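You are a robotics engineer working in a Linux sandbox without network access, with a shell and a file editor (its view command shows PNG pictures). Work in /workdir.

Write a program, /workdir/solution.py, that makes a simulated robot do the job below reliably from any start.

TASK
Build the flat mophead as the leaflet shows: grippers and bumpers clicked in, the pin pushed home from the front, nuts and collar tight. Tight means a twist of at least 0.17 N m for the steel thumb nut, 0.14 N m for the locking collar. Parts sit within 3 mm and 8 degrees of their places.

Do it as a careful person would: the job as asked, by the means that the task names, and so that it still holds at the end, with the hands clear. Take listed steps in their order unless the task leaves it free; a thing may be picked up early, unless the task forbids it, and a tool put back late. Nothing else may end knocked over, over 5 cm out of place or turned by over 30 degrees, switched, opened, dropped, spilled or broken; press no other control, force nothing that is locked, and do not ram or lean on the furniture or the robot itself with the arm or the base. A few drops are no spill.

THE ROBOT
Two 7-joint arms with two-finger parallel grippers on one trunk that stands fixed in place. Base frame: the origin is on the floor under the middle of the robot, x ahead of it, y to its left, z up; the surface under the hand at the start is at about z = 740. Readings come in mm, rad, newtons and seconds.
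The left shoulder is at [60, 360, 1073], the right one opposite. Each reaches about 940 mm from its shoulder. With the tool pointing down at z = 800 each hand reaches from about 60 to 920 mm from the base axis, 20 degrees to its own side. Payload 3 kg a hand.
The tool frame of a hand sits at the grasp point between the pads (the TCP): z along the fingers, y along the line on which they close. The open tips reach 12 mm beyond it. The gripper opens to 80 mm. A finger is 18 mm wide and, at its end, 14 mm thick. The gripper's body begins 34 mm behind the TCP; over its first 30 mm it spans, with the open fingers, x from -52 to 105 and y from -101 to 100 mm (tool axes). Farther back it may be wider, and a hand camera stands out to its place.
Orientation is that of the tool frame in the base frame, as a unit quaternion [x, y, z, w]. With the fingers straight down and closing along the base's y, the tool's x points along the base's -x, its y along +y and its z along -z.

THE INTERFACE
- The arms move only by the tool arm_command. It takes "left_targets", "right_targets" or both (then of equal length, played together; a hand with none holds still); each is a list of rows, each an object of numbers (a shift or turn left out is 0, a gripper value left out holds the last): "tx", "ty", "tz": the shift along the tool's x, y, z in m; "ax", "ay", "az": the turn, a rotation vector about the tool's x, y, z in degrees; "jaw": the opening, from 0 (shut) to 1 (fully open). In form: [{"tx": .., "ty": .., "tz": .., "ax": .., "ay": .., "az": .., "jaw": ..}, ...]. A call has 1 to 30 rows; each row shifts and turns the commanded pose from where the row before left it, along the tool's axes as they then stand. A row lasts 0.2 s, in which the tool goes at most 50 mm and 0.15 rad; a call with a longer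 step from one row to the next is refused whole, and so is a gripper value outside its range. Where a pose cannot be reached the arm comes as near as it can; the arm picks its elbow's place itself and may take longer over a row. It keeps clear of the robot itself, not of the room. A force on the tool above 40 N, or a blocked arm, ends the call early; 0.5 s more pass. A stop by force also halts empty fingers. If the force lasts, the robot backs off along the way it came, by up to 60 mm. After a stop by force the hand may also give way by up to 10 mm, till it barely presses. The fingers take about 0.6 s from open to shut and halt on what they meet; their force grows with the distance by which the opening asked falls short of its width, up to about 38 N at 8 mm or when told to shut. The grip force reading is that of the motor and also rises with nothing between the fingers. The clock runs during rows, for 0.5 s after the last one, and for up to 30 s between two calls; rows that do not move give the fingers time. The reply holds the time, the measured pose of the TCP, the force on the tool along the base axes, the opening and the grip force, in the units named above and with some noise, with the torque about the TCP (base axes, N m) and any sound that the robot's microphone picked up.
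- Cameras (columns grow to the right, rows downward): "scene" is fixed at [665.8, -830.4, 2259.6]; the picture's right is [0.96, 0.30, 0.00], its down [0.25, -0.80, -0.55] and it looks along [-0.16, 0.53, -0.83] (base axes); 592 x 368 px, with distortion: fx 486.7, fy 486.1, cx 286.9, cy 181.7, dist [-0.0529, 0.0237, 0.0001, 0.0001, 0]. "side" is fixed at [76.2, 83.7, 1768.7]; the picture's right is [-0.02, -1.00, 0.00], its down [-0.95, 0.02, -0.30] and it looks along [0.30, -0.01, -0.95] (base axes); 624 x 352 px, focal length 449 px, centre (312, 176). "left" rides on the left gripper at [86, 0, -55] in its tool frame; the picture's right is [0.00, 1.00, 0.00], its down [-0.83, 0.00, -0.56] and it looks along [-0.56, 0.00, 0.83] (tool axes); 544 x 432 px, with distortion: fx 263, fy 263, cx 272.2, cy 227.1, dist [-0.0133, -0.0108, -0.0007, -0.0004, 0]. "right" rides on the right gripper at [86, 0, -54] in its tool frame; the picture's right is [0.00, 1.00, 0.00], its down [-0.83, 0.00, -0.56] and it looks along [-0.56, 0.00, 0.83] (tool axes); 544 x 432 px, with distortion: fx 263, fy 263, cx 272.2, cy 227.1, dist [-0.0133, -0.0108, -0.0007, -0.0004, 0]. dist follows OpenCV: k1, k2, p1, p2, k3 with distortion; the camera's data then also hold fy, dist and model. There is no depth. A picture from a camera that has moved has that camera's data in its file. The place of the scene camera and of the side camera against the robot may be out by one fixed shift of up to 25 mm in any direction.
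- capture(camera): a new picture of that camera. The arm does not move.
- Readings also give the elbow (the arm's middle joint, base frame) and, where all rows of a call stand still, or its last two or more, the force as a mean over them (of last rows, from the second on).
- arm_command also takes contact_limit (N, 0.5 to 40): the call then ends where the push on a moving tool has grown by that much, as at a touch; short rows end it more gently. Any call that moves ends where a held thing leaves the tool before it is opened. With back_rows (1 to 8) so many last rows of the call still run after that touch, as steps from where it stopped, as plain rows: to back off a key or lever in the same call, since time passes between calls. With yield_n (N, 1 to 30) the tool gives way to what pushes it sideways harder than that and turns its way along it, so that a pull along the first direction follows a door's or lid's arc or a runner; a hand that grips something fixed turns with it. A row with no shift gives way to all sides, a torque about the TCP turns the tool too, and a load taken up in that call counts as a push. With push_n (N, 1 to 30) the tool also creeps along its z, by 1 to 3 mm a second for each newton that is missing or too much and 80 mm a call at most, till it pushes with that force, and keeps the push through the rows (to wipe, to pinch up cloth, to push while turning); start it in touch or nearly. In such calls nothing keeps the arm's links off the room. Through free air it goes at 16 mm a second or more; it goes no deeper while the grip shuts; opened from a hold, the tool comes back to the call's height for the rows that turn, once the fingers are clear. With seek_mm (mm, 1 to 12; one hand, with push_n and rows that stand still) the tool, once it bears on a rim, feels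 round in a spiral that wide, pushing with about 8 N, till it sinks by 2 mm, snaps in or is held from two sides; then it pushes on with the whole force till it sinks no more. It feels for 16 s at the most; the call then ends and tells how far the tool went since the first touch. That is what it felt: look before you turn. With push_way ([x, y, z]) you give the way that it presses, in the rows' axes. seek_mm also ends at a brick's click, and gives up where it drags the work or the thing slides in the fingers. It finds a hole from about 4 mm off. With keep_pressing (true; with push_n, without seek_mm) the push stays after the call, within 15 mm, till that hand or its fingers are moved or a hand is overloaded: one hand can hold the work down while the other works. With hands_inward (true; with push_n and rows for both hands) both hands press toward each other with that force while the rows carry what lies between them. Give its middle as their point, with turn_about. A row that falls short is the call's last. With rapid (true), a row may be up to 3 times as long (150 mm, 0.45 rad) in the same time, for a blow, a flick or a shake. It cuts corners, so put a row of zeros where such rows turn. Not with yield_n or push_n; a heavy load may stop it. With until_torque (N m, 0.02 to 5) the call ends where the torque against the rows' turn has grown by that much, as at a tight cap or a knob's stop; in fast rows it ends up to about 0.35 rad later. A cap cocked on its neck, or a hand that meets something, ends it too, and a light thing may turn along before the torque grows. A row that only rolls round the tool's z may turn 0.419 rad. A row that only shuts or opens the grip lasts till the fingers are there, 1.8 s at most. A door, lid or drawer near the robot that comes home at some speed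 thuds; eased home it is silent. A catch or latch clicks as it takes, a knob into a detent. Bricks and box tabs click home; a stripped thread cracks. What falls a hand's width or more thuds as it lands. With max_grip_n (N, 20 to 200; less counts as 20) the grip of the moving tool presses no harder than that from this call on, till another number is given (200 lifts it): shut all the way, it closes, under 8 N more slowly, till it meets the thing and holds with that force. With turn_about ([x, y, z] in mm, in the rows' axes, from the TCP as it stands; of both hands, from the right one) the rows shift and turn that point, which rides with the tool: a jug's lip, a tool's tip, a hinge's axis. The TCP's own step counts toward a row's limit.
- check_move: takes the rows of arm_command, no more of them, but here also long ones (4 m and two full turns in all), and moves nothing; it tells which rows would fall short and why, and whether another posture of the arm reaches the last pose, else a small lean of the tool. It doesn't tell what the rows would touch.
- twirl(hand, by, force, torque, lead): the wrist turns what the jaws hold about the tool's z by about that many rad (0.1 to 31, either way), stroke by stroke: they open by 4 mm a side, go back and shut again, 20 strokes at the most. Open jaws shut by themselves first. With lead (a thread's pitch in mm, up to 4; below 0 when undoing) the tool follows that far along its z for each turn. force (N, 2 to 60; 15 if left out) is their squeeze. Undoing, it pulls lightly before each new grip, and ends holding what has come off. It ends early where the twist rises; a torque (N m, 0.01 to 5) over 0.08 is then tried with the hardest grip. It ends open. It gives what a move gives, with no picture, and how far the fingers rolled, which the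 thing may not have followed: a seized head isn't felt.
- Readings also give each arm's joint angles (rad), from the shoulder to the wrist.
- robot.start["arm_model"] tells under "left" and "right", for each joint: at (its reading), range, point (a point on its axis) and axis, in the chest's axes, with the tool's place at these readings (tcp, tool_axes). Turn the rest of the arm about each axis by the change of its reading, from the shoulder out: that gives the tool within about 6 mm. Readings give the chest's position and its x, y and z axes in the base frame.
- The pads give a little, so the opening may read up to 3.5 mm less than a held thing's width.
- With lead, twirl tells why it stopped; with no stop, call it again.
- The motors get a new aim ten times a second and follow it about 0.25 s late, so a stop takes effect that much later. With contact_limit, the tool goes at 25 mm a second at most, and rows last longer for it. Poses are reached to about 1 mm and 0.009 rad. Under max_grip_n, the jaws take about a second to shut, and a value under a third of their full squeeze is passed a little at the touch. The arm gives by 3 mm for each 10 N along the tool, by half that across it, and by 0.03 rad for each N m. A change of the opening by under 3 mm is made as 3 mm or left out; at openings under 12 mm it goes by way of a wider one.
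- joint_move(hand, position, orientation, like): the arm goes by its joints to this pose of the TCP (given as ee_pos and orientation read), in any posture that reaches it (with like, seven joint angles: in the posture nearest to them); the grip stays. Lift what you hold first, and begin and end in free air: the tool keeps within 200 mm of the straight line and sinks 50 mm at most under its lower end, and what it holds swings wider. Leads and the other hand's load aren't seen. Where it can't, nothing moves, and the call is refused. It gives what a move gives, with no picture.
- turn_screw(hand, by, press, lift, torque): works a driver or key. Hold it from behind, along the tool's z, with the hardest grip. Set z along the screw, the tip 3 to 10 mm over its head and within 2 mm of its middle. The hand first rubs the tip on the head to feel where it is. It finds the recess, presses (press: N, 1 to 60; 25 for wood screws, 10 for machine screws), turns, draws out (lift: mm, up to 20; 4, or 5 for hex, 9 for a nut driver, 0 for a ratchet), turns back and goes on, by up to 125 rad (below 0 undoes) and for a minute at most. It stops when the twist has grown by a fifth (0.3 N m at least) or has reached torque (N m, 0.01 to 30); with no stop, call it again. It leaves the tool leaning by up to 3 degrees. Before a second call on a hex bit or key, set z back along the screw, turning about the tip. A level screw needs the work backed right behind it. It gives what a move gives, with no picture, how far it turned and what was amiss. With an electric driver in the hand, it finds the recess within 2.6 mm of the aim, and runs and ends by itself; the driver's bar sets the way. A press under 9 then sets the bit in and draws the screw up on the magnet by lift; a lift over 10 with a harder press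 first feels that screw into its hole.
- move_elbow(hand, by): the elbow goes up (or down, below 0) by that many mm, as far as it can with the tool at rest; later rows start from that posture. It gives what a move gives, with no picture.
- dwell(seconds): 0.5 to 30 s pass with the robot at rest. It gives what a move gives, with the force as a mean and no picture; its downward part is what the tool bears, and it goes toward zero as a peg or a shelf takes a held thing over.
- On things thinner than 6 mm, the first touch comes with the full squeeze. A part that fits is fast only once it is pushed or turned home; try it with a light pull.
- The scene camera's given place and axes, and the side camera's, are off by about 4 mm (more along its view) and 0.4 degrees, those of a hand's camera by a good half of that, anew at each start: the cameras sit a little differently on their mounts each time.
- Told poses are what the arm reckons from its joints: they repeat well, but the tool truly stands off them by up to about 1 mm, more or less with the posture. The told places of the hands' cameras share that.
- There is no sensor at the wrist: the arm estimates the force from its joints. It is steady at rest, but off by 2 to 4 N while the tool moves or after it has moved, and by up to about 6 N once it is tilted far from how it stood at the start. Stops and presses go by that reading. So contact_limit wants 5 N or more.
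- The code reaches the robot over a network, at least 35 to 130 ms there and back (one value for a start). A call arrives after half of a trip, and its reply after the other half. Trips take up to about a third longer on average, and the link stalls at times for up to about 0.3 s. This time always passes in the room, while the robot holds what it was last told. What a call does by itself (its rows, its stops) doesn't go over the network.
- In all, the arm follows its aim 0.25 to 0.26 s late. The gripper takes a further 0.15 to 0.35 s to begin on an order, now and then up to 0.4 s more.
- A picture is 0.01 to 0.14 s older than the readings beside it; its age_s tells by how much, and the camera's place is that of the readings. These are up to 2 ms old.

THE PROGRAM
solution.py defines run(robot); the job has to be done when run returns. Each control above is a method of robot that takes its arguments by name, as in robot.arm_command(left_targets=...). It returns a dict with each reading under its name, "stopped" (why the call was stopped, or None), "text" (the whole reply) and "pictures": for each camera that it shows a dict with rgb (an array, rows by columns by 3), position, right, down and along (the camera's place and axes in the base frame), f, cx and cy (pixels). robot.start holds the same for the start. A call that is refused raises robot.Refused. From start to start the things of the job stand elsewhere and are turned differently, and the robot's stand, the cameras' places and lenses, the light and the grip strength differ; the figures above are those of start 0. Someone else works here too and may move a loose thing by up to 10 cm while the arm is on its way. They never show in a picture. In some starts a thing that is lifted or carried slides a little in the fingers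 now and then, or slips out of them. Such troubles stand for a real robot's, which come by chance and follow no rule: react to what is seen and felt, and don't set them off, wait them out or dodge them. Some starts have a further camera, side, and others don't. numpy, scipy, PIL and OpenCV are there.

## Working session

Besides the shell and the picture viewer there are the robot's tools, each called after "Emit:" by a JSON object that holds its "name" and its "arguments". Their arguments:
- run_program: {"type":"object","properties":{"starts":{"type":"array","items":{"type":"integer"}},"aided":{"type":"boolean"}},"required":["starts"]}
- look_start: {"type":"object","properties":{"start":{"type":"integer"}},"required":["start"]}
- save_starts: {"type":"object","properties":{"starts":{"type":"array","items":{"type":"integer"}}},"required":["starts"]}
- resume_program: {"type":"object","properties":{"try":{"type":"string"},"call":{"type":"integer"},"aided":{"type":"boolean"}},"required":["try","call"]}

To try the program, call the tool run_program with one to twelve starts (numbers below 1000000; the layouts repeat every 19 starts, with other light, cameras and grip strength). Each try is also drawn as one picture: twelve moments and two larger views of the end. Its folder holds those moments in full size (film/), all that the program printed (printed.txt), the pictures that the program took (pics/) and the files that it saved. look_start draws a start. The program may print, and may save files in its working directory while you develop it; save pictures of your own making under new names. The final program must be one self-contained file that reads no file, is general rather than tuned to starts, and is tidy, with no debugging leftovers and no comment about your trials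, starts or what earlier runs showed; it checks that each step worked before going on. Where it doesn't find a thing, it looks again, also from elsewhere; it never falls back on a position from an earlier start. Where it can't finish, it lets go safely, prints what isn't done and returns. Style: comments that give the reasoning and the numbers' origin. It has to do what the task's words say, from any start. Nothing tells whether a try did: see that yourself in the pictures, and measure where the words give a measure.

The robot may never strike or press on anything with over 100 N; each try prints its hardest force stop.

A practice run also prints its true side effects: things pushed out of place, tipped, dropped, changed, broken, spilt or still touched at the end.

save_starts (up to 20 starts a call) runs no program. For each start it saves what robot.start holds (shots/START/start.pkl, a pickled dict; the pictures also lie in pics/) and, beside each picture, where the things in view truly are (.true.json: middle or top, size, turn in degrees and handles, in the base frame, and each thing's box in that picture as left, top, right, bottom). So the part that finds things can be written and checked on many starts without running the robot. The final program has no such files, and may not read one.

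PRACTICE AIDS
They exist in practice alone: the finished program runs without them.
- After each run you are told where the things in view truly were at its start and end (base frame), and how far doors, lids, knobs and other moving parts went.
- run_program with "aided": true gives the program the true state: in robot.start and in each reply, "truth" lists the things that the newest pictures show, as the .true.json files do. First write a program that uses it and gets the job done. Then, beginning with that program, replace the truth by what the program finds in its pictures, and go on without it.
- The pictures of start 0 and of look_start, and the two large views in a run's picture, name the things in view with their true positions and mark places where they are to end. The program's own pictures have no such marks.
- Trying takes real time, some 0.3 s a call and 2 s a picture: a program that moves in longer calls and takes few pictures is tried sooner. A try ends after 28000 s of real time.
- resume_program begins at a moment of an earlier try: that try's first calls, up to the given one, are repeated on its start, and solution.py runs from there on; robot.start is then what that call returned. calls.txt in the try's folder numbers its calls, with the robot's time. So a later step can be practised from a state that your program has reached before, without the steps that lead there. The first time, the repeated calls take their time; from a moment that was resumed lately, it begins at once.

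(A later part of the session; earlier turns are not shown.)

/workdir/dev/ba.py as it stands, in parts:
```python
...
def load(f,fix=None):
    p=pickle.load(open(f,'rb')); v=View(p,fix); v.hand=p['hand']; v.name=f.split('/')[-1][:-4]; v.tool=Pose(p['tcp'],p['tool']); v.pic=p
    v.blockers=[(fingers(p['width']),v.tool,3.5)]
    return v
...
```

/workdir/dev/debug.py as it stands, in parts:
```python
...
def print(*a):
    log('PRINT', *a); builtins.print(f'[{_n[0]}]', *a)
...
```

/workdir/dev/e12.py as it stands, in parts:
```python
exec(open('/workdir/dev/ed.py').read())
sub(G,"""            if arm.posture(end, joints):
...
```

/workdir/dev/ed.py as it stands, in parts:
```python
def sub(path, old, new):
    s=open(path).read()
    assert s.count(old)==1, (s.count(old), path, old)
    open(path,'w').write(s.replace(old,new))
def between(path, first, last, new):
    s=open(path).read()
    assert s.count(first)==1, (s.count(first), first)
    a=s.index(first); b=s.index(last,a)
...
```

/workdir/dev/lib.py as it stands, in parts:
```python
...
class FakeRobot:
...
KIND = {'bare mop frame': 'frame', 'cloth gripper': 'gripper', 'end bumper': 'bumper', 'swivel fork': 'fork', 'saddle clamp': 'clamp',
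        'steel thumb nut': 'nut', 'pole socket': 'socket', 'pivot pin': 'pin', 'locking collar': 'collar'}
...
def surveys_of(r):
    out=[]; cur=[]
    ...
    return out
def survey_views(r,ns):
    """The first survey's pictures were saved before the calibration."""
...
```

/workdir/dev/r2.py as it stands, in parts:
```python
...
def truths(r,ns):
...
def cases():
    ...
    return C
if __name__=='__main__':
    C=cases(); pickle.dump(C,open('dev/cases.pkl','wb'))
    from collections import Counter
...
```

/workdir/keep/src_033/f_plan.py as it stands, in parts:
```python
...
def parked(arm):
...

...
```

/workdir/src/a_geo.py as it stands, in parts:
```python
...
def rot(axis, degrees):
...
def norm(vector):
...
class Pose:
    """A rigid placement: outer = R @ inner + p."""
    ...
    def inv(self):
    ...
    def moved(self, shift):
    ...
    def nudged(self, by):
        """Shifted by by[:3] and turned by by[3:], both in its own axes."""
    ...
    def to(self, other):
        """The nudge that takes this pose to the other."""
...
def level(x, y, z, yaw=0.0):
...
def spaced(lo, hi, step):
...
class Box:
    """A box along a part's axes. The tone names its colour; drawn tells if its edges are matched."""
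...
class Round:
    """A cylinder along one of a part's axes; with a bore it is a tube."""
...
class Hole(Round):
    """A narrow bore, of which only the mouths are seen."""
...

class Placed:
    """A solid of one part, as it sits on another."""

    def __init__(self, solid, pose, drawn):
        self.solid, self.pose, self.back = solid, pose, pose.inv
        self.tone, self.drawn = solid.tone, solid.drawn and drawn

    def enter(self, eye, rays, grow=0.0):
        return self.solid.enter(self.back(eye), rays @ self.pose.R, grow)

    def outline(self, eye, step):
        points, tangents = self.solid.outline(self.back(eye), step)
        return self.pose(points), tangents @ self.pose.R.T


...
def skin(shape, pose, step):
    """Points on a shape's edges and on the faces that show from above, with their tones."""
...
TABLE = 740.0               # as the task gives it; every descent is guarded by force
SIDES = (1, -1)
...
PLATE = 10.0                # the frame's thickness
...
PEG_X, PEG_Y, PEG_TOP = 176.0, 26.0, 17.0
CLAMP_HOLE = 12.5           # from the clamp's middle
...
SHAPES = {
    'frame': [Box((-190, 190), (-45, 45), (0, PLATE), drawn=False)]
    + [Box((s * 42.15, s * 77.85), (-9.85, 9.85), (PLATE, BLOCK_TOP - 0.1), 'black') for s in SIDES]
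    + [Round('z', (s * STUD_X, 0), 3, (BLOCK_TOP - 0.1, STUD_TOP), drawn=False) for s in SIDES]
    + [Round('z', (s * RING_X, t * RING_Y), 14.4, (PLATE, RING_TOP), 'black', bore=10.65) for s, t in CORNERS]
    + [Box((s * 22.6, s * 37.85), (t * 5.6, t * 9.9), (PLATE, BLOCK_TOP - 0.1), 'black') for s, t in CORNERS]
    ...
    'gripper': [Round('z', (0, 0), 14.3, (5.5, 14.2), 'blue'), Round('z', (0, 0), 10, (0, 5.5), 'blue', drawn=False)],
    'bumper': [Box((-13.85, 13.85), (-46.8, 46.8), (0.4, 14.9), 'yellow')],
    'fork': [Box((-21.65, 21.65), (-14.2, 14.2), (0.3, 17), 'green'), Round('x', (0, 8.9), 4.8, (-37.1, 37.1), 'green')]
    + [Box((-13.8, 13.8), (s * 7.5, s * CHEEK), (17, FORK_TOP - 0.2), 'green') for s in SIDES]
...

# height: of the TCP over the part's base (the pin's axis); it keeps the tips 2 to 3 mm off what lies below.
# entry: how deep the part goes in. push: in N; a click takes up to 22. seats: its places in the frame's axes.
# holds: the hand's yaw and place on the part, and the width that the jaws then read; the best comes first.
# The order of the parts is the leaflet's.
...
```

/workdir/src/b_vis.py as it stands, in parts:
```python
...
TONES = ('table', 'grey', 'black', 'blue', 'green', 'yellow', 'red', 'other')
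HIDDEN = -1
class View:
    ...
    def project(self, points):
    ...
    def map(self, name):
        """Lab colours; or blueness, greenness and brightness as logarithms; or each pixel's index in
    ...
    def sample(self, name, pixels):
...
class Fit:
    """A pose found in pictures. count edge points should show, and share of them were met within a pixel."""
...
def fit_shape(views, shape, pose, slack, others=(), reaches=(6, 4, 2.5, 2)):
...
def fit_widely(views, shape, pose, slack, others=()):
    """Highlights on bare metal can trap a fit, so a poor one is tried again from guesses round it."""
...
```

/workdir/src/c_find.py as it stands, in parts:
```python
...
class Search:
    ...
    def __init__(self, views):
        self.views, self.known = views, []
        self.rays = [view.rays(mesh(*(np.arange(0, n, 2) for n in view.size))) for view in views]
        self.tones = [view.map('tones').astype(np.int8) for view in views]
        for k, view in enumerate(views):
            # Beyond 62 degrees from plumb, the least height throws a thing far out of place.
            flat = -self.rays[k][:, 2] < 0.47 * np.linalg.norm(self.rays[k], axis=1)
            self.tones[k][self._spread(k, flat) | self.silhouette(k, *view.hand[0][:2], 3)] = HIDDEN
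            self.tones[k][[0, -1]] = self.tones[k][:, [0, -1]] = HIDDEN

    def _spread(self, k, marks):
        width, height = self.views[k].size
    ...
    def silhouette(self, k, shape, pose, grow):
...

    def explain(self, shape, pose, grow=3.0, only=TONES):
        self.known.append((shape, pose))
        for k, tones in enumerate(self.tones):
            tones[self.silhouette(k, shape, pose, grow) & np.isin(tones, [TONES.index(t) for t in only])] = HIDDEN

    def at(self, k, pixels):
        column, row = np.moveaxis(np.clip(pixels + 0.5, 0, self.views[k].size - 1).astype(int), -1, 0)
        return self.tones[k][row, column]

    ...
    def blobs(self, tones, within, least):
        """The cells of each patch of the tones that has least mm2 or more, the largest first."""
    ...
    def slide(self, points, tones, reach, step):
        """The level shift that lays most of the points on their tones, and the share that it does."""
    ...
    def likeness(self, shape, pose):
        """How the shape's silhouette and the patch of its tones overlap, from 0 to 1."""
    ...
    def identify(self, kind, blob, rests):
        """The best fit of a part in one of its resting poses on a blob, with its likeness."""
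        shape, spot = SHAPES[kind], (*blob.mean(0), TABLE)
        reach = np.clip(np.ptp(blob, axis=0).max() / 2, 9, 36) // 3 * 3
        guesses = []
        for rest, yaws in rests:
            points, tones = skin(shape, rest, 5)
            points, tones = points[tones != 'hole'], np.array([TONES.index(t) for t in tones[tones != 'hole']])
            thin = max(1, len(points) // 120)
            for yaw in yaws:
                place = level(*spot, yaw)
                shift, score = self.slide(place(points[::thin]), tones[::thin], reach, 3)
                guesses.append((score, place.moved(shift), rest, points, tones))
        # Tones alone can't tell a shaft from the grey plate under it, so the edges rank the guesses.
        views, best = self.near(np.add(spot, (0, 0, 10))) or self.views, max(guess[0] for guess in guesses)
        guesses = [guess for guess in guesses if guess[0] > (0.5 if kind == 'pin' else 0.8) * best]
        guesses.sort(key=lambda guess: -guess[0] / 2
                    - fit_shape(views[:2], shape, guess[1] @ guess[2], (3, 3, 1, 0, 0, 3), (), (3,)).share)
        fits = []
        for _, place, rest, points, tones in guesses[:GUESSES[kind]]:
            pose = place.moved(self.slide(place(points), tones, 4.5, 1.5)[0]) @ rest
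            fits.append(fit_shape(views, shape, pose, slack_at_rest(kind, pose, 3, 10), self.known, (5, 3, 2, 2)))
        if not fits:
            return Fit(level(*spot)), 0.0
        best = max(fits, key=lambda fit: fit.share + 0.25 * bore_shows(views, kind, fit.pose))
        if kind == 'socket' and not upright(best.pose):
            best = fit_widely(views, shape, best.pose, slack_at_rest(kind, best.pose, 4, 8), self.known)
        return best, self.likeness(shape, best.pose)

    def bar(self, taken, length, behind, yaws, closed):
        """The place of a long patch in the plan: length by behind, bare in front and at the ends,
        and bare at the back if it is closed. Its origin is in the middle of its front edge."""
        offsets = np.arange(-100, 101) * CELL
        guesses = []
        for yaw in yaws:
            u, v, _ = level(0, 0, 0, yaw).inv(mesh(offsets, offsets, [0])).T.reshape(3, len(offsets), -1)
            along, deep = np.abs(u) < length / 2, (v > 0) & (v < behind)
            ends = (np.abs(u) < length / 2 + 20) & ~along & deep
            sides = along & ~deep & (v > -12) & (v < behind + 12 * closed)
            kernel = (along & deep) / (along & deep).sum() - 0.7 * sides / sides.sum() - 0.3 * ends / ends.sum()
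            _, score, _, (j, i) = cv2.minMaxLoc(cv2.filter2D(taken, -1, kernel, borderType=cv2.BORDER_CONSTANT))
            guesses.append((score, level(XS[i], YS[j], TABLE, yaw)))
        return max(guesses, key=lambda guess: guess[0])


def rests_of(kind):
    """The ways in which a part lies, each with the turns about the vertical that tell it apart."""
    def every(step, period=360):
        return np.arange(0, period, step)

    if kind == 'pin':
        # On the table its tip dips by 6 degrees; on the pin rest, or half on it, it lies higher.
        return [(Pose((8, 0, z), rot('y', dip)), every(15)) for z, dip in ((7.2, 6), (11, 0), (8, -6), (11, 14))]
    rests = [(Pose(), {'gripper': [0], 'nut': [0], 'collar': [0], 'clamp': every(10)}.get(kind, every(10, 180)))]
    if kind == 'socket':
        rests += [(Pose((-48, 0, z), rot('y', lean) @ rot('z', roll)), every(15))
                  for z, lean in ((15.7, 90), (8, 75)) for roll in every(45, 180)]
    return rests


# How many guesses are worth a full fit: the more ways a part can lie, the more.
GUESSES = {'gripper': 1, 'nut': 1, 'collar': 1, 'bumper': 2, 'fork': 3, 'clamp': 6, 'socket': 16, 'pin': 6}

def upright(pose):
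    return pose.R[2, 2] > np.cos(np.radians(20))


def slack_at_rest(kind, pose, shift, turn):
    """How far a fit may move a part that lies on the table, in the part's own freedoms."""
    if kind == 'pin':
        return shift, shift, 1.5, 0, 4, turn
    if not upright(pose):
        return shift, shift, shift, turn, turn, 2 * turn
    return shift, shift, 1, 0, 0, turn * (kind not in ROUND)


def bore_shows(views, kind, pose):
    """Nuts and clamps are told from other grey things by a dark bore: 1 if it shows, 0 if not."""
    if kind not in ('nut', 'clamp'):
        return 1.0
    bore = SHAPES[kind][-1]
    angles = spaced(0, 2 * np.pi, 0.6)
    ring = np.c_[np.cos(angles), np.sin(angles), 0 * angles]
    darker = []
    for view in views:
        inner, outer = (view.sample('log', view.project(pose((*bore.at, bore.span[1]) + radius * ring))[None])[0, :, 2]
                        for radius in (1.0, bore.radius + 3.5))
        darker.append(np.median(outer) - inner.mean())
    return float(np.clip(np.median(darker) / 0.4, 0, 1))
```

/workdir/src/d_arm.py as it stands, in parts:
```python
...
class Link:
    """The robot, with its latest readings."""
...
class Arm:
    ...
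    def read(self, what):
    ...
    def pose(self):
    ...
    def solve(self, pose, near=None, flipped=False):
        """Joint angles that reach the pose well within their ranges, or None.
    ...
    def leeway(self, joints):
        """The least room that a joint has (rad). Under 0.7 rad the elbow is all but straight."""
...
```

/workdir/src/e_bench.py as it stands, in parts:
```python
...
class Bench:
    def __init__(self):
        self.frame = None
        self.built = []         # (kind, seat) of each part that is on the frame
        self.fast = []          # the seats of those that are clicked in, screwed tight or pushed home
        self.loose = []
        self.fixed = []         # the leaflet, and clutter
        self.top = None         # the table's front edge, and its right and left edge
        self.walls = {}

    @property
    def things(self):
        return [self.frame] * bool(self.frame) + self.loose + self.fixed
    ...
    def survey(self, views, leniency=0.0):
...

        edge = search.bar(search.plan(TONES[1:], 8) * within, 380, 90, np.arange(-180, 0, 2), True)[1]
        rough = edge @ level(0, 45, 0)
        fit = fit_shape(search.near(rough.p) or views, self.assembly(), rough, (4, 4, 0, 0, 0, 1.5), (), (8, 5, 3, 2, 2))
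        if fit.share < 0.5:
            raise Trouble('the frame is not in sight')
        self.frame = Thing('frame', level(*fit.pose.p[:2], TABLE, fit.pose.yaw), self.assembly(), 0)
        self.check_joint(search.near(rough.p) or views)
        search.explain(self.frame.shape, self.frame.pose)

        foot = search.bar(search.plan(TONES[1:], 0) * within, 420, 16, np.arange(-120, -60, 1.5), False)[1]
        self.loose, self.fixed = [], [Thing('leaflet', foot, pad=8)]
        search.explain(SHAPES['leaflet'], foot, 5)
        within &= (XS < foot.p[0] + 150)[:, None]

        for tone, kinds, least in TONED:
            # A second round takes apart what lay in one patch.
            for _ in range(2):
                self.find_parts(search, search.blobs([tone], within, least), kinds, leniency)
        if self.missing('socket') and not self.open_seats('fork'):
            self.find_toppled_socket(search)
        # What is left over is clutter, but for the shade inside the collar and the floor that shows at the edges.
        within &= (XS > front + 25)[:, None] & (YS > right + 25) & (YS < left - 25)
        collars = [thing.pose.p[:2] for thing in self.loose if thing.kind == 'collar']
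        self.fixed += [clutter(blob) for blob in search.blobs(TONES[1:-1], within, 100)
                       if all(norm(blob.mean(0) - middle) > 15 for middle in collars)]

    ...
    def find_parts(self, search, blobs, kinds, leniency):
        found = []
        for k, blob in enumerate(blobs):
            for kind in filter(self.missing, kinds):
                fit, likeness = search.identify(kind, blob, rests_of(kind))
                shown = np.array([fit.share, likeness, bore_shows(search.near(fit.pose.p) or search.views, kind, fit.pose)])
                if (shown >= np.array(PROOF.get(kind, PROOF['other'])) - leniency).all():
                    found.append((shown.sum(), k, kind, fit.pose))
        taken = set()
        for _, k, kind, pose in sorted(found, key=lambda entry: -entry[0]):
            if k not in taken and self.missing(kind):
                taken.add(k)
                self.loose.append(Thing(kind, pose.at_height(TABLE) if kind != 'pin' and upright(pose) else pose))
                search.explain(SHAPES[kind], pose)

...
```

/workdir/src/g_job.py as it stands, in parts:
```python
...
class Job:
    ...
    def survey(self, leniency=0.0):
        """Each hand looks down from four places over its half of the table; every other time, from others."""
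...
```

View /workdir/pics/m1.png

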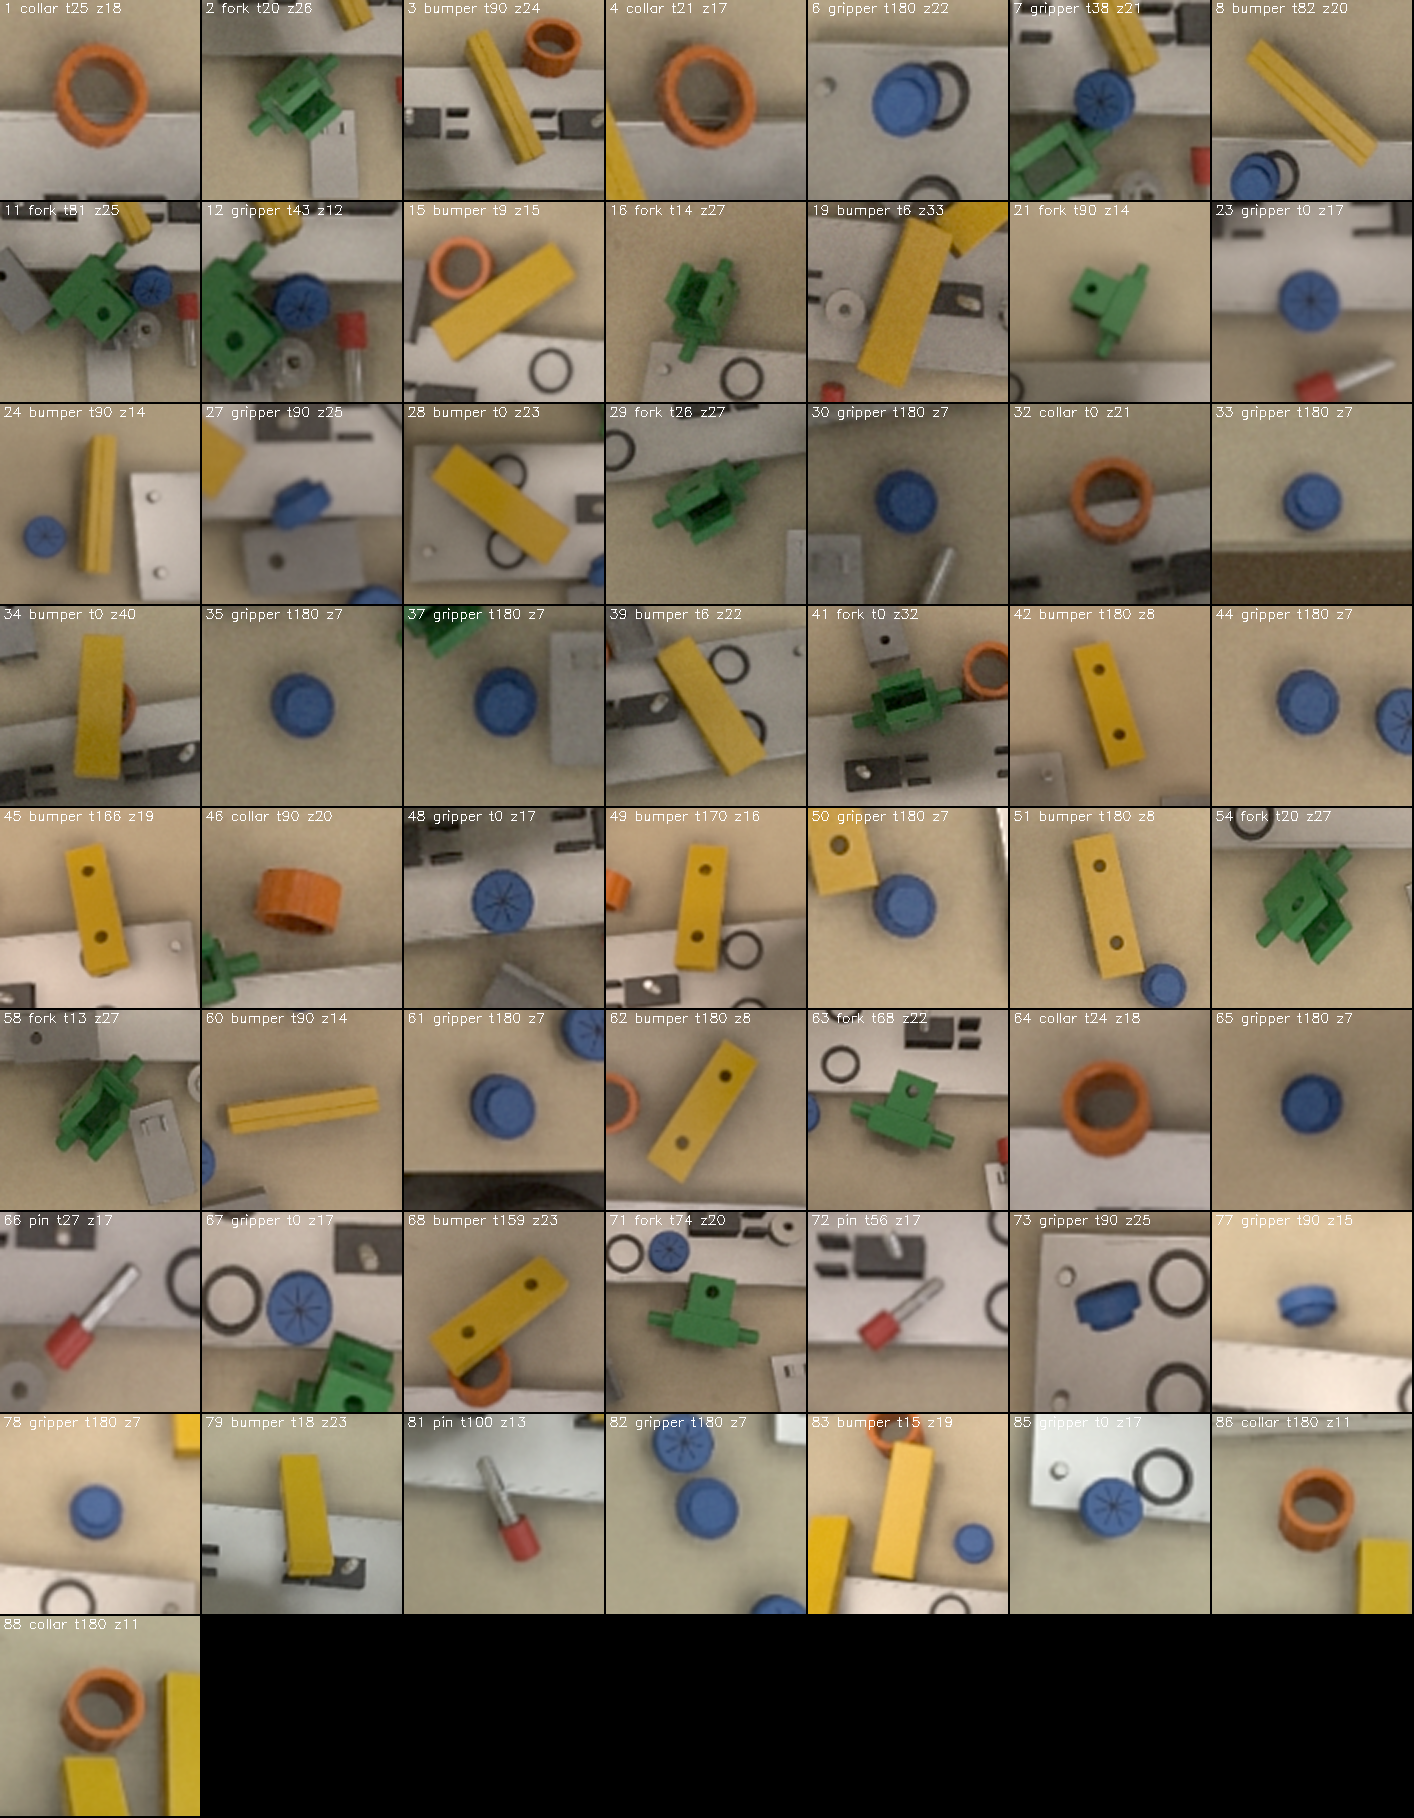

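```bash
cd /workdir && cat > dev/r3.py <<'E'
exec(open('dev/lib.py').read())
link=Link(FakeRobot(0)); arms=[Arm(link,n) for n in ('left','right')]
print(arms[0].limits.T); print(arms[1].limits.T)
for arm in arms:
    print(arm.name,'parked',arm.solve(arm.parked))
    for dip in (0,45):
      for roll in range(0,360,45):
        # tool z points to the other side
        R=rot('x',arm.side*(90+dip))@rot('z',roll)
        goal=Pose((560,0,980),R)@Pose((0,0,-100))
        whole=arm.parked.to(goal); q=None; lee=9
        for s in np.linspace(0,1,12):
            q=arm.solve(arm.parked.nudged(whole*s),q)
            if q is None: break
            lee=min(lee,arm.leeway(q))
        q2=None if q is None else arm.solve(goal@Pose((0,0,100)),q)
        print(' ',dip,roll,'cam',goal.R[:,0],'turn',round(norm(whole[3:])),q2,round(lee,2), arm.solve(goal))
E
python3 dev/r3.py; ls dev/see.py; cat dev/see.py | head -20; cat dev/ed.py
```

```text
[[-2.86 -1.73 -2.86  0.1  -2.86 -0.58 -3.65]
 [ 2.86  1.73  2.86  3.04  2.86  3.12  2.08]]
[[-2.86 -1.73 -2.86  0.1  -2.86 -0.58 -3.65]
 [ 2.86  1.73  2.86  3.04  2.86  3.12  2.08]]
left parked [-0.02 -0.25  0.    2.4  -0.01  1.34 -0.02]
  0 0 cam [1. 0. 0.] turn 166 None 0.07 None
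  0 45 cam [0.71 0.   0.71] turn 135 [0.14 0.41 0.19 2.16 1.8  1.33 1.33] 0.6 [0.12 0.36 0.   2.24 1.67 1.51 1.33]
  0 90 cam [0. 0. 1.] turn 109 [0.13 0.41 0.21 2.16 1.8  1.33 0.54] 0.6 [0.12 0.36 0.   2.24 1.67 1.51 0.54]
  0 135 cam [-0.71  0.    0.71] turn 93 [ 0.16  0.41  0.18  2.16  1.81  1.34 -0.24] 0.6 [ 0.12  0.36  0.    2.24  1.67  1.51 -0.24]
  0 180 cam [-1.  0.  0.] turn 92 [ 0.22  0.41  0.11  2.16  1.82  1.36 -1.03] 0.6 [ 0.12  0.36  0.    2.24  1.67  1.51 -1.03]
  0 225 cam [-0.71 -0.   -0.71] turn 107 [ 0.33  0.4  -0.    2.16  1.85  1.4  -1.8 ] 0.5 [ 0.12  0.36  0.    2.24  1.67  1.51 -1.81]
  0 270 cam [-0. -0. -1.] turn 132 [ 0.5   0.41 -0.19  2.16  1.89  1.45 -2.57] 0.39 [ 0.12  0.36  0.    2.24  1.67  1.51 -2.6 ]
  0 315 cam [ 0.71 -0.   -0.71] turn 162 [ 0.9   0.48 -0.62  2.18  2.    1.61 -3.31] 0.26 [ 0.12  0.36  0.    2.24  1.67  1.51 -3.38]
  45 0 cam [1. 0. 0.] turn 172 None 0.24 [ 0.37  0.03  0.    2.2   1.02  0.88 -3.45]
  45 45 cam [ 0.71 -0.5   0.5 ] turn 132 None 0.17 None
  45 90 cam [ 0.   -0.71  0.71] turn 93 [0.24 0.23 0.29 2.14 1.12 0.68 1.21] 0.6 [0.37 0.03 0.   2.2  1.02 0.88 1.27]
  45 135 cam [-0.71 -0.5   0.5 ] turn 60 [0.27 0.23 0.26 2.13 1.12 0.68 0.42] 0.6 [0.37 0.03 0.   2.2  1.02 0.88 0.48]
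  45 180 cam [-1. -0.  0.] turn 49 [ 0.32  0.23  0.21  2.13  1.14  0.69 -0.37] 0.6 [ 0.37  0.03  0.    2.2   1.02  0.88 -0.31]
  45 225 cam [-0.71  0.5  -0.5 ] turn 71 [ 0.39  0.23  0.13  2.13  1.15  0.71 -1.16] 0.59 [ 0.37  0.03  0.    2.2   1.02  0.88 -1.09]
  45 270 cam [-0.    0.71 -0.71] turn 107 [ 0.49  0.23  0.03  2.13  1.17  0.72 -1.96] 0.55 [ 0.37  0.03  0.    2.2   1.02  0.88 -1.88]
  45 315 cam [ 0.71  0.5  -0.5 ] turn 147 [ 0.65  0.23 -0.14  2.13  1.21  0.75 -2.76] 0.48 [ 0.37  0.03  0.    2.2   1.02  0.88 -2.66]
right parked [-0.02 -0.25  0.    2.4  -0.01  1.34 -0.02]
  0 0 cam [1. 0. 0.] turn 166 None 0.07 None
  0 45 cam [ 0.71  0.   -0.71] turn 162 [ 0.9   0.48 -0.62  2.18  2.    1.61 -3.31] 0.26 [ 0.12  0.36  0.    2.24  1.67  1.51 -3.38]
  0 90 cam [ 0.  0. -1.] turn 132 [ 0.5   0.41 -0.19  2.16  1.89  1.45 -2.57] 0.39 [ 0.12  0.36  0.    2.24  1.67  1.51 -2.6 ]
  0 135 cam [-0.71  0.   -0.71] turn 107 [ 0.33  0.4  -0.    2.16  1.85  1.4  -1.8 ] 0.5 [ 0.12  0.36  0.    2.24  1.67  1.51 -1.81]
  0 180 cam [-1.  0. -0.] turn 92 [ 0.22  0.41  0.11  2.16  1.82  1.36 -1.03] 0.6 [ 0.12  0.36  0.    2.24  1.67  1.51 -1.03]
  0 225 cam [-0.71 -0.    0.71] turn 93 [ 0.16  0.41  0.18  2.16  1.81  1.34 -0.24] 0.6 [ 0.12  0.36  0.    2.24  1.67  1.51 -0.24]
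  0 270 cam [-0. -0.  1.] turn 109 [0.13 0.41 0.21 2.16 1.8  1.33 0.54] 0.6 [0.12 0.36 0.   2.24 1.67 1.51 0.54]
  0 315 cam [ 0.71 -0.    0.71] turn 135 [0.14 0.41 0.19 2.16 1.8  1.33 1.33] 0.6 [0.12 0.36 0.   2.24 1.67 1.51 1.33]
  45 0 cam [1. 0. 0.] turn 172 None 0.24 [ 0.37  0.03  0.    2.2   1.02  0.88 -3.45]
  45 45 cam [ 0.71 -0.5  -0.5 ] turn 147 [ 0.65  0.23 -0.14  2.13  1.21  0.75 -2.76] 0.48 [ 0.37  0.03  0.    2.2   1.02  0.88 -2.66]
  45 90 cam [ 0.   -0.71 -0.71] turn 107 [ 0.49  0.22  0.03  2.13  1.17  0.72 -1.96] 0.54 [ 0.37  0.03  0.    2.2   1.02  0.88 -1.88]
  45 135 cam [-0.71 -0.5  -0.5 ] turn 71 [ 0.39  0.23  0.13  2.13  1.15  0.71 -1.16] 0.59 [ 0.37  0.03  0.    2.2   1.02  0.88 -1.09]
  45 180 cam [-1. -0. -0.] turn 49 [ 0.32  0.23  0.21  2.13  1.14  0.69 -0.37] 0.6 [ 0.37  0.03  0.    2.2   1.02  0.88 -0.31]
  45 225 cam [-0.71  0.5   0.5 ] turn 60 [0.27 0.23 0.26 2.14 1.13 0.68 0.42] 0.6 [0.37 0.03 0.   2.2  1.02 0.88 0.48]
  45 270 cam [-0.    0.71  0.71] turn 93 [0.24 0.23 0.29 2.14 1.12 0.68 1.21] 0.6 [0.37 0.03 0.   2.2  1.02 0.88 1.27]
  45 315 cam [0.71 0.5  0.5 ] turn 132 None 0.17 None
dev/see.py
# see.py run "n[:kind],..." [box|full] [size] [cols]
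exec(open('/workdir/dev/lib.py').read())
r=sys.argv[1]; ims=[]
F=pickle.load(open(rundir(r)+'/fits.pkl','rb')) if os.path.exists(rundir(r)+'/fits.pkl') else []
size=int(sys.argv[4]) if len(sys.argv)>4 else 420
for item in sys.argv[2].split(','):
    n,_,kind=item.partition(':'); n=int(n); v=runview(r,n)
    fs=[f for f in F if f[0]==n and kind and (kind=='all' or f[1]==kind)]
    if kind!='all' and fs: fs=[max(fs,key=lambda f:f[5])]
    marks=[m for f in fs for m in f[6]]
    b=sys.argv[3] if len(sys.argv)>3 else 'auto'
    if b=='auto' and marks:
        px=np.vstack([m[0] for m in marks]); box=np.r_[np.maximum(px.min(0)-25,0),np.minimum(px.max(0)+25,v.size)].astype(int)
    else: box=(0,0,544,432) if b in('full','auto') else eval(b)
    ims.append(zoom(v,box,size,marks,f'{n} {v.who[:25]}'))
tile(ims,int(sys.argv[5]) if len(sys.argv)>5 else min(3,len(ims)))
def sub(path, old, new):
    s=open(path).read()
    assert s.count(old)==1, (s.count(old), path, old)
    open(path,'w').write(s.replace(old,new))
def between(path, first, last, new):
    s=open(path).read()
    assert s.count(first)==1, (s.count(first), first)
    a=s.index(first); b=s.index(last,a)
    open(path,'w').write(s[:a]+new+s[b:])
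A,B,C,D,E,F,G=[f'/workdir/src/{n}.py' for n in ('a_geo','b_vis','c_find','d_arm','e_bench','f_plan','g_job')]
```

```bash
cd /workdir && cat > dev/e13.py <<'E'
exec(open('/workdir/dev/ed.py').read())
sub(A,'''    'bumper': [Box((-13.85, 13.85), (-46.8, 46.8), (0.4, 14.9), 'yellow')],
''','''    'bumper': [Box((-13.85, 13.85), (-46.8, 46.8), (0.4, 14.9), 'yellow')],
''')
sub(A,'''

# height: of the TCP over the part's base''','''
# What shows only on a part that has fallen over: the stem's end, the peg holes, the channel and the hub.
UNDERSIDES = {'gripper': [Hole('z', (0, 0), 10, (0, 7))], 'bumper': [Hole('z', (0, s * PEG_Y), 4.3, (0.4, 7)) for s in SIDES],
              'clamp': [Groove((-26.3, 26.3), (-10.3, 10.3), (0, 0), 'hole')], 'nut': [Round('z', (0, 0), 6.5, (0, 4))]}
# Dark spots in the faces of parts: the place, if the face looks up or down, and the spot's radius.
# The slits of a cloth gripper meet in one.
SPOTS = {'gripper': [((0, 0, 14.2), 1, 2)], 'bumper': [((0, s * PEG_Y, 0.4), -1, 4.3) for s in SIDES],
         'clamp': [((CLAMP_HOLE, 0, 16.8), 1, 3.75), ((CLAMP_HOLE, 0, 6.5), -1, 3.75)],
         'nut': [((0, 0, 13.9), 1, 3.25), ((0, 0, 0), -1, 1.5)]}

# height: of the TCP over the part's base''')
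sub(A,'''class Placed:''','''class Groove(Box):
    """A recess, of which only the edges are seen."""

    enter = Hole.enter


class Placed:''')
between(C,'def rests_of(kind):','# How many guesses','''def rests_of(kind, fallen):
    """The ways in which a part lies, each with the turns about the vertical that tell it apart."""
    def every(step, period=360):
        return np.arange(0, period, step)

    if kind == 'pin':
        # On the table its tip dips by 6 degrees; on the pin rest, or half on it, it lies higher.
        rests = [(Pose((8, 0, z), rot('y', dip)), every(15)) for z, dip in ((7.2, 6), (11, 0), (8, -6), (11, 14))]
    else:
        rests = [(Pose(), {'gripper': [0], 'nut': [0], 'collar': [0], 'clamp': every(10)}.get(kind, every(10, 180)))]
    if kind == 'socket':
        rests += [(Pose((-48, 0, z), rot('y', lean) @ rot('z', roll)), every(15))
                  for z, lean in ((15.7, 90), (8, 75)) for roll in every(45, 180)]
    elif fallen:
        # It may have landed on any face, on the table, on the frame's plate or on what stands on that.
        points = skin(SHAPES[kind], Pose(), 5)[0]
        for (axis, angle, period), z in itertools.product(LANDINGS[kind], (0, PLATE, 2 * PLATE)):
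            turned = points @ rot(axis, angle).T
            rests += [(Pose((*-turned.mean(0)[:2], z - turned[:, 2].min()), rot(axis, angle)), every(15, period))]
    return rests


# The turns that bring a part onto each of its faces or to a lean, and after how many degrees it then looks the same.
WHEEL = [('x', 0, 1), ('x', 45, 360), ('x', 90, 360), ('x', 135, 360), ('x', 180, 1)]
LANDINGS = {'gripper': WHEEL, 'nut': WHEEL, 'collar': WHEEL[:3], 'pin': [('y', 0, 360), ('y', -20, 360), ('y', -90, 1)],
            'bumper': [('x', 0, 180), ('x', 180, 180), ('y', 90, 360)],
            'fork': [('x', 0, 180), ('x', 180, 180), ('x', 45, 360), ('x', 90, 360), ('y', 30, 360), ('y', 90, 360)],
            'clamp': [('x', angle, 360) for angle in (0, 90, 180, 270)] + [('y', 90, 360), ('y', -90, 360)]}
''')
between(C,'def upright(pose):','def slack_at_rest','''def stands(pose):
    """If a part stands upright on the table."""
    return pose.R[2, 2] > np.cos(np.radians(6)) and pose.p[2] < TABLE + 4


def shape_at(kind, pose):
    return SHAPES[kind] + UNDERSIDES.get(kind, []) * (not stands(pose))


''')
sub(C,"    if not upright(pose):\n        return shift","    if not stands(pose):\n        return shift")
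s=open(C).read()
s=s[:s.index('def bore_shows')]+'''def spots_show(views, kind, pose):
    """Dark spots tell a part's faces apart, and nuts and clamps from other grey things: 1 if they show
    where they should, 0 if not, and 0.4 if none should."""
    angles = spaced(0, 2 * np.pi, 0.6)
    ring = np.c_[np.cos(angles), np.sin(angles), 0 * angles]
    darker = []
    for view, (spot, facing, radius) in itertools.product(views, SPOTS.get(kind, [])):
        eye = pose.inv(view.camera.p) - spot
        if facing * eye[2] > 0.3 * norm(eye):
            inner, outer = (view.sample('log', view.project(pose(spot + r * ring))[None])[0, :, 2] for r in (1.0, radius + 3.5))
            darker.append(np.median(outer) - inner.mean())
    return float(np.clip(np.median(darker) / 0.4, 0, 1)) if darker else 0.4
'''
s=s.replace('bore_shows','spots_show').replace("not upright(best.pose)","not stands(best.pose)")
open(C,'w').write(s)
s=open(E).read()
s=s.replace('bore_shows','spots_show').replace('upright(','stands(')
open(E,'w').write(s)
E
cp -r src keep/src_044; python3 dev/e13.py; grep -n "upright\|bore" src/*.py | grep -v "self.bore\|bore=" 
```

```text
src/a_geo.py:133:    """A cylinder along one of a part's axes; with a bore it is a tube."""
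src/a_geo.py:186:    """A narrow bore, of which only the mouths are seen."""
src/c_find.py:186:    """If a part stands upright on the table."""
src/e_bench.py:32:# The share of edges, the likeness and the bore that a part must show. Colour alone tells the coloured
```

```bash
cd /workdir && cat > dev/e14.py <<'E'
exec(open('/workdir/dev/ed.py').read())
sub(C,'''            self.tones[k][[0, -1]] = self.tones[k][:, [0, -1]] = HIDDEN
''','''            self.tones[k][[0, -1]] = self.tones[k][:, [0, -1]] = HIDDEN
        self.seen = [tones.copy() for tones in self.tones]
''')
between(C,'    def explain(self','    def at(self','''    def explain(self, shape, pose, grow=3.0):
        self.known.append((shape, pose))
        for k, tones in enumerate(self.tones):
            tones[self.silhouette(k, shape, pose, grow)] = HIDDEN

    def uncover(self, frame, tone):
        """Brings back what has a tone and lies on the frame. On the grey plate, grey things show by their edges alone."""
        plate, *solids = frame.shape
        own = [solid for solid in solids if tone in (solid.tone, 'grey')]
        for k, view in enumerate(self.views):
            foreign = self.silhouette(k, frame.shape, frame.pose, 3) & (self.seen[k] == TONES.index(tone))
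            bare = ~self.silhouette(k, own, frame.pose, 3) if own else True
            if tone == 'grey':
                bare &= self.silhouette(k, [Box((-187, 187), (-42, 42), (PLATE - 1, PLATE))], frame.pose, 0)
                rough = cv2.morphologyEx(view.map('log')[..., 2], cv2.MORPH_GRADIENT, np.ones((3, 3))) > 0.06
                bare &= cv2.morphologyEx((rough & bare).astype(np.uint8), cv2.MORPH_CLOSE, np.ones((15, 15))) > 0
            self.tones[k][foreign & bare] = TONES.index(tone)

''')
between(C,'        # Tones alone can\'t tell a shaft','    def bar(self','''        # Tones alone can't tell a shaft from the grey plate under it, so the edges rank the guesses.
        views, best = self.near(np.add(spot, (0, 0, 10))) or self.views, max(guess[0] for guess in guesses)
        guesses = [guess for guess in guesses if guess[0] > (0.5 if kind == 'pin' else 0.8) * best]
        guesses.sort(key=lambda guess: -guess[0] / 2
                     - fit_shape(views[:2], shape, guess[1] @ guess[2], (3, 3, 1, 0, 0, 3), (), (3,)).share)
        fits = []
        for _, place, rest, points, tones in guesses[:GUESSES[kind] if len(rests) < 5 else 24]:
            pose = place.moved(self.slide(place(points), tones, 4.5, 1.5)[0]) @ rest
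            fits.append(fit_shape(views, shape_at(kind, pose), pose, slack_at_rest(kind, pose, 3, 10), self.known, (5, 3, 2, 2)))
        if not fits:
            return Fit(level(*spot)), 0.0
        best = max(fits, key=lambda fit: fit.share + 0.25 * spots_show(views, kind, fit.pose))
        self.fits = fits  #DEV
        if kind != 'pin' and not stands(best.pose):
            best = fit_widely(views, shape_at(kind, best.pose), best.pose, slack_at_rest(kind, best.pose, 4, 8), self.known)
        return best, self.likeness(shape, best.pose)

''')
sub(E,'''        self.walls = {}

''','''        self.walls = {}
        self.fallen = set()     # the kinds of which a part may have tumbled, and lie anyhow

''')
sub(E,'''            # A second round takes apart what lay in one patch.
            for _ in range(2):
                self.find_parts(search, search.blobs([tone], within, least), kinds, leniency)
''','''            if tone != 'black' and self.fallen.intersection(kinds):
                search.uncover(self.frame, tone)
            # A second round takes apart what lay in one patch.
            for _ in range(2):
                self.find_parts(search, search.blobs([tone], within, least), kinds, leniency)
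''')
sub(E,'''        # What is left over is clutter''','''        search.explain(self.frame.shape, self.frame.pose)
        # What is left over is clutter''')
sub(E,"rests_of(kind))","rests_of(kind, kind in self.fallen))")
E
python3 dev/e14.py
cat > dev/r4.py <<'E'
# the finder on the recorded cases: r4.py kinds [ids]
import sys,time
src=open('/workdir/dev/r2.py').read(); exec(src[:src.index("if __name__")])
from multiprocessing import Pool
C=pickle.load(open('dev/cases.pkl','rb'))
def lean(P): return float(np.degrees(np.arccos(np.clip(P.R[2,2],-1,1))))
MID={'gripper':7,'nut':7,'collar':11,'bumper':7.5,'clamp':8.4,'fork':22.4}
def middle(t): return t.pose((0,0,MID[t.kind]) if t.kind!='pin' else (7.5,0,0))
def one(i):
    cv2.setNumThreads(1)
    r,j,k,t,q=C[i]; ns=surveys_of(r)[j]; vs=survey_views(r,ns); T=truths(r,ns)
    B=Bench(); B.fallen={k}; t0=time.time()
    try: B.survey(vs)
    except Trouble as e: return f'{i} {k} TROUBLE {e}'
    out=f'{i} {k} t{t["tilt"]:.0f} z{q[2]:.0f} {time.time()-t0:.0f}s:'
    for u in T:
        if KIND.get(u['name'])!=k: continue
        me=norm(np.subtract(u['centre'],t['centre']))<5
        near=[th for th in B.loose if th.kind==k and norm(middle(th)-u['centre'])<20]
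        if not near: out+=f' {"MISS" if me else "miss"}(t{u["tilt"]:.0f})'; continue
        th=near[0]; d=middle(th)-u['centre']; l=lean(th.pose); tt=u['tilt']
        if k=='collar': l,tt=min(l,180-l),min(tt,180-tt)
        bad=norm(d)>4 or (abs(l-tt)>12 and k!='pin')
        if me: out+=f' {"BAD" if bad else "OK"}(t{l:.0f} d{d.round(1)})'
        elif bad: out+=f' bad(t{tt:.0f}->{l:.0f} d{norm(d):.0f})'
    pickle.dump(dict(top=B.top, walls=B.walls, frame=(B.frame.pose.p, B.frame.pose.R), loose=[(t.kind, t.pose.p, t.pose.R) for t in B.loose], leaf=(B.fixed[0].pose.p, B.fixed[0].pose.R),
                     clutter=[(t.pose.p, t.pose.R, t.shape[0].hi) for t in B.fixed[1:]]), open(f'/tmp/bench{1000+i}.pkl','wb'))
    return out
if __name__=='__main__':
    ids=[int(a) for a in sys.argv[1].split(',')] if sys.argv[1][0].isdigit() else [i for i,c in enumerate(C) if c[2] in sys.argv[1].split(',')]
    with Pool(2) as p:
        for o in p.imap(one,ids): print(o,flush=True)
E
export OMP_NUM_THREADS=1 OPENBLAS_NUM_THREADS=1; time python3 dev/r4.py gripper,fork,collar
```

```text
1 collar t25 z18 15s: OK(t25 d[ 0.  -0.3 -0.1])
2 fork t20 z26 12s: BAD(t0 d[ 4.4  3.6 -3.6])
4 collar t21 z17 13s: OK(t21 d[-0.2  0.4  0.2])
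6 gripper t180 z22 21s: BAD(t7 d[-0.7 -0.5 -4.7])
7 gripper t38 z21 16s: OK(t42 d[-0.5 -0.3  1.2]) bad(t180->4 d5)
11 fork t81 z25 25s: OK(t80 d[-0.9 -0.4 -0.4])
12 gripper t43 z12 25s: OK(t45 d[-0.  -0.5 -1.1]) bad(t0->39 d2) bad(t180->99 d5)
16 fork t14 z27 19s: BAD(t38 d[-3.3 -6.2 -3.9])
21 fork t90 z14 24s: OK(t89 d[-0.5  1.4 -1.4])
23 gripper t0 z17 22s: OK(t4 d[-1.1  0.8 -1.4])
27 gripper t90 z25 24s: OK(t90 d[-1.1  1.  -0.9])
29 fork t26 z27 18s: OK(t26 d[ 0.  -1.3  0.7])
30 gripper t180 z7 17s: BAD(t36 d[ 1.6 -0.7 -4.4])
32 collar t0 z21 17s: OK(t0 d[-0.1 -1.7 -0.4])
33 gripper t180 z7 16s: BAD(t28 d[-0.8 -1.  -5. ])
35 gripper t180 z7 17s: BAD(t26 d[-1.2 -0.5 -5. ])
37 gripper t180 z7 17s: bad(t180->25 d5) BAD(t0 d[-0.8 -1.6  0. ])
41 fork t0 z32 31s: OK(t1 d[ 0.8  0.3 -0. ])
44 gripper t180 z7 37s: BAD(t0 d[-0.4  0.8  0. ])
46 collar t90 z20 37s: OK(t89 d[ 1.2  1.  -0.9])
48 gripper t0 z17 40s: bad(t180->36 d5) OK(t1 d[ 1.2  0.  -2. ])
50 gripper t180 z7 40s: BAD(t0 d[-0.3 -0.1  0. ])
54 fork t20 z27 34s: OK(t20 d[-0.7  0.3 -0.9])
58 fork t13 z27 34s: OK(t12 d[-1.4  0.4  1.1])
61 gripper t180 z7 31s: BAD(t37 d[-1.  -1.3 -4.2])
63 fork t68 z22 44s: OK(t68 d[-0.7 -1.2  2.2])
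64 collar t24 z18 49s: OK(t26 d[-0.5 -0.   1.2])
65 gripper t180 z7 32s: OK(t178 d[ 1.  -1.4  1. ])
67 gripper t0 z17 46s: OK(t4 d[-1.2 -0.6  2.5])
71 fork t74 z20 41s: OK(t75 d[-1.1 -0.3  1.2])
73 gripper t90 z25 36s: OK(t89 d[ 0.7 -0.7 -1.7])
77 gripper t90 z15 38s: OK(t81 d[-1.1 -1.1  2.1])
78 gripper t180 z7 38s: BAD(t0 d[-1.3  0.   0. ])
82 gripper t180 z7 43s: OK(t179 d[ 1.8 -2.6  1.1]) bad(t180->43 d3) bad(t0->138 d4)
85 gripper t0 z17 45s: OK(t1 d[ 1.7 -2.2 -0.5]) bad(t0->150 d6)
86 collar t180 z11 45s: OK(t0 d[-1.5 -2.  -0. ])
88 collar t180 z11 39s: OK(t1 d[-0.5 -1.3 -0. ])
real	9m21.385s
user	15m55.358s
sys	0m3.844s
```

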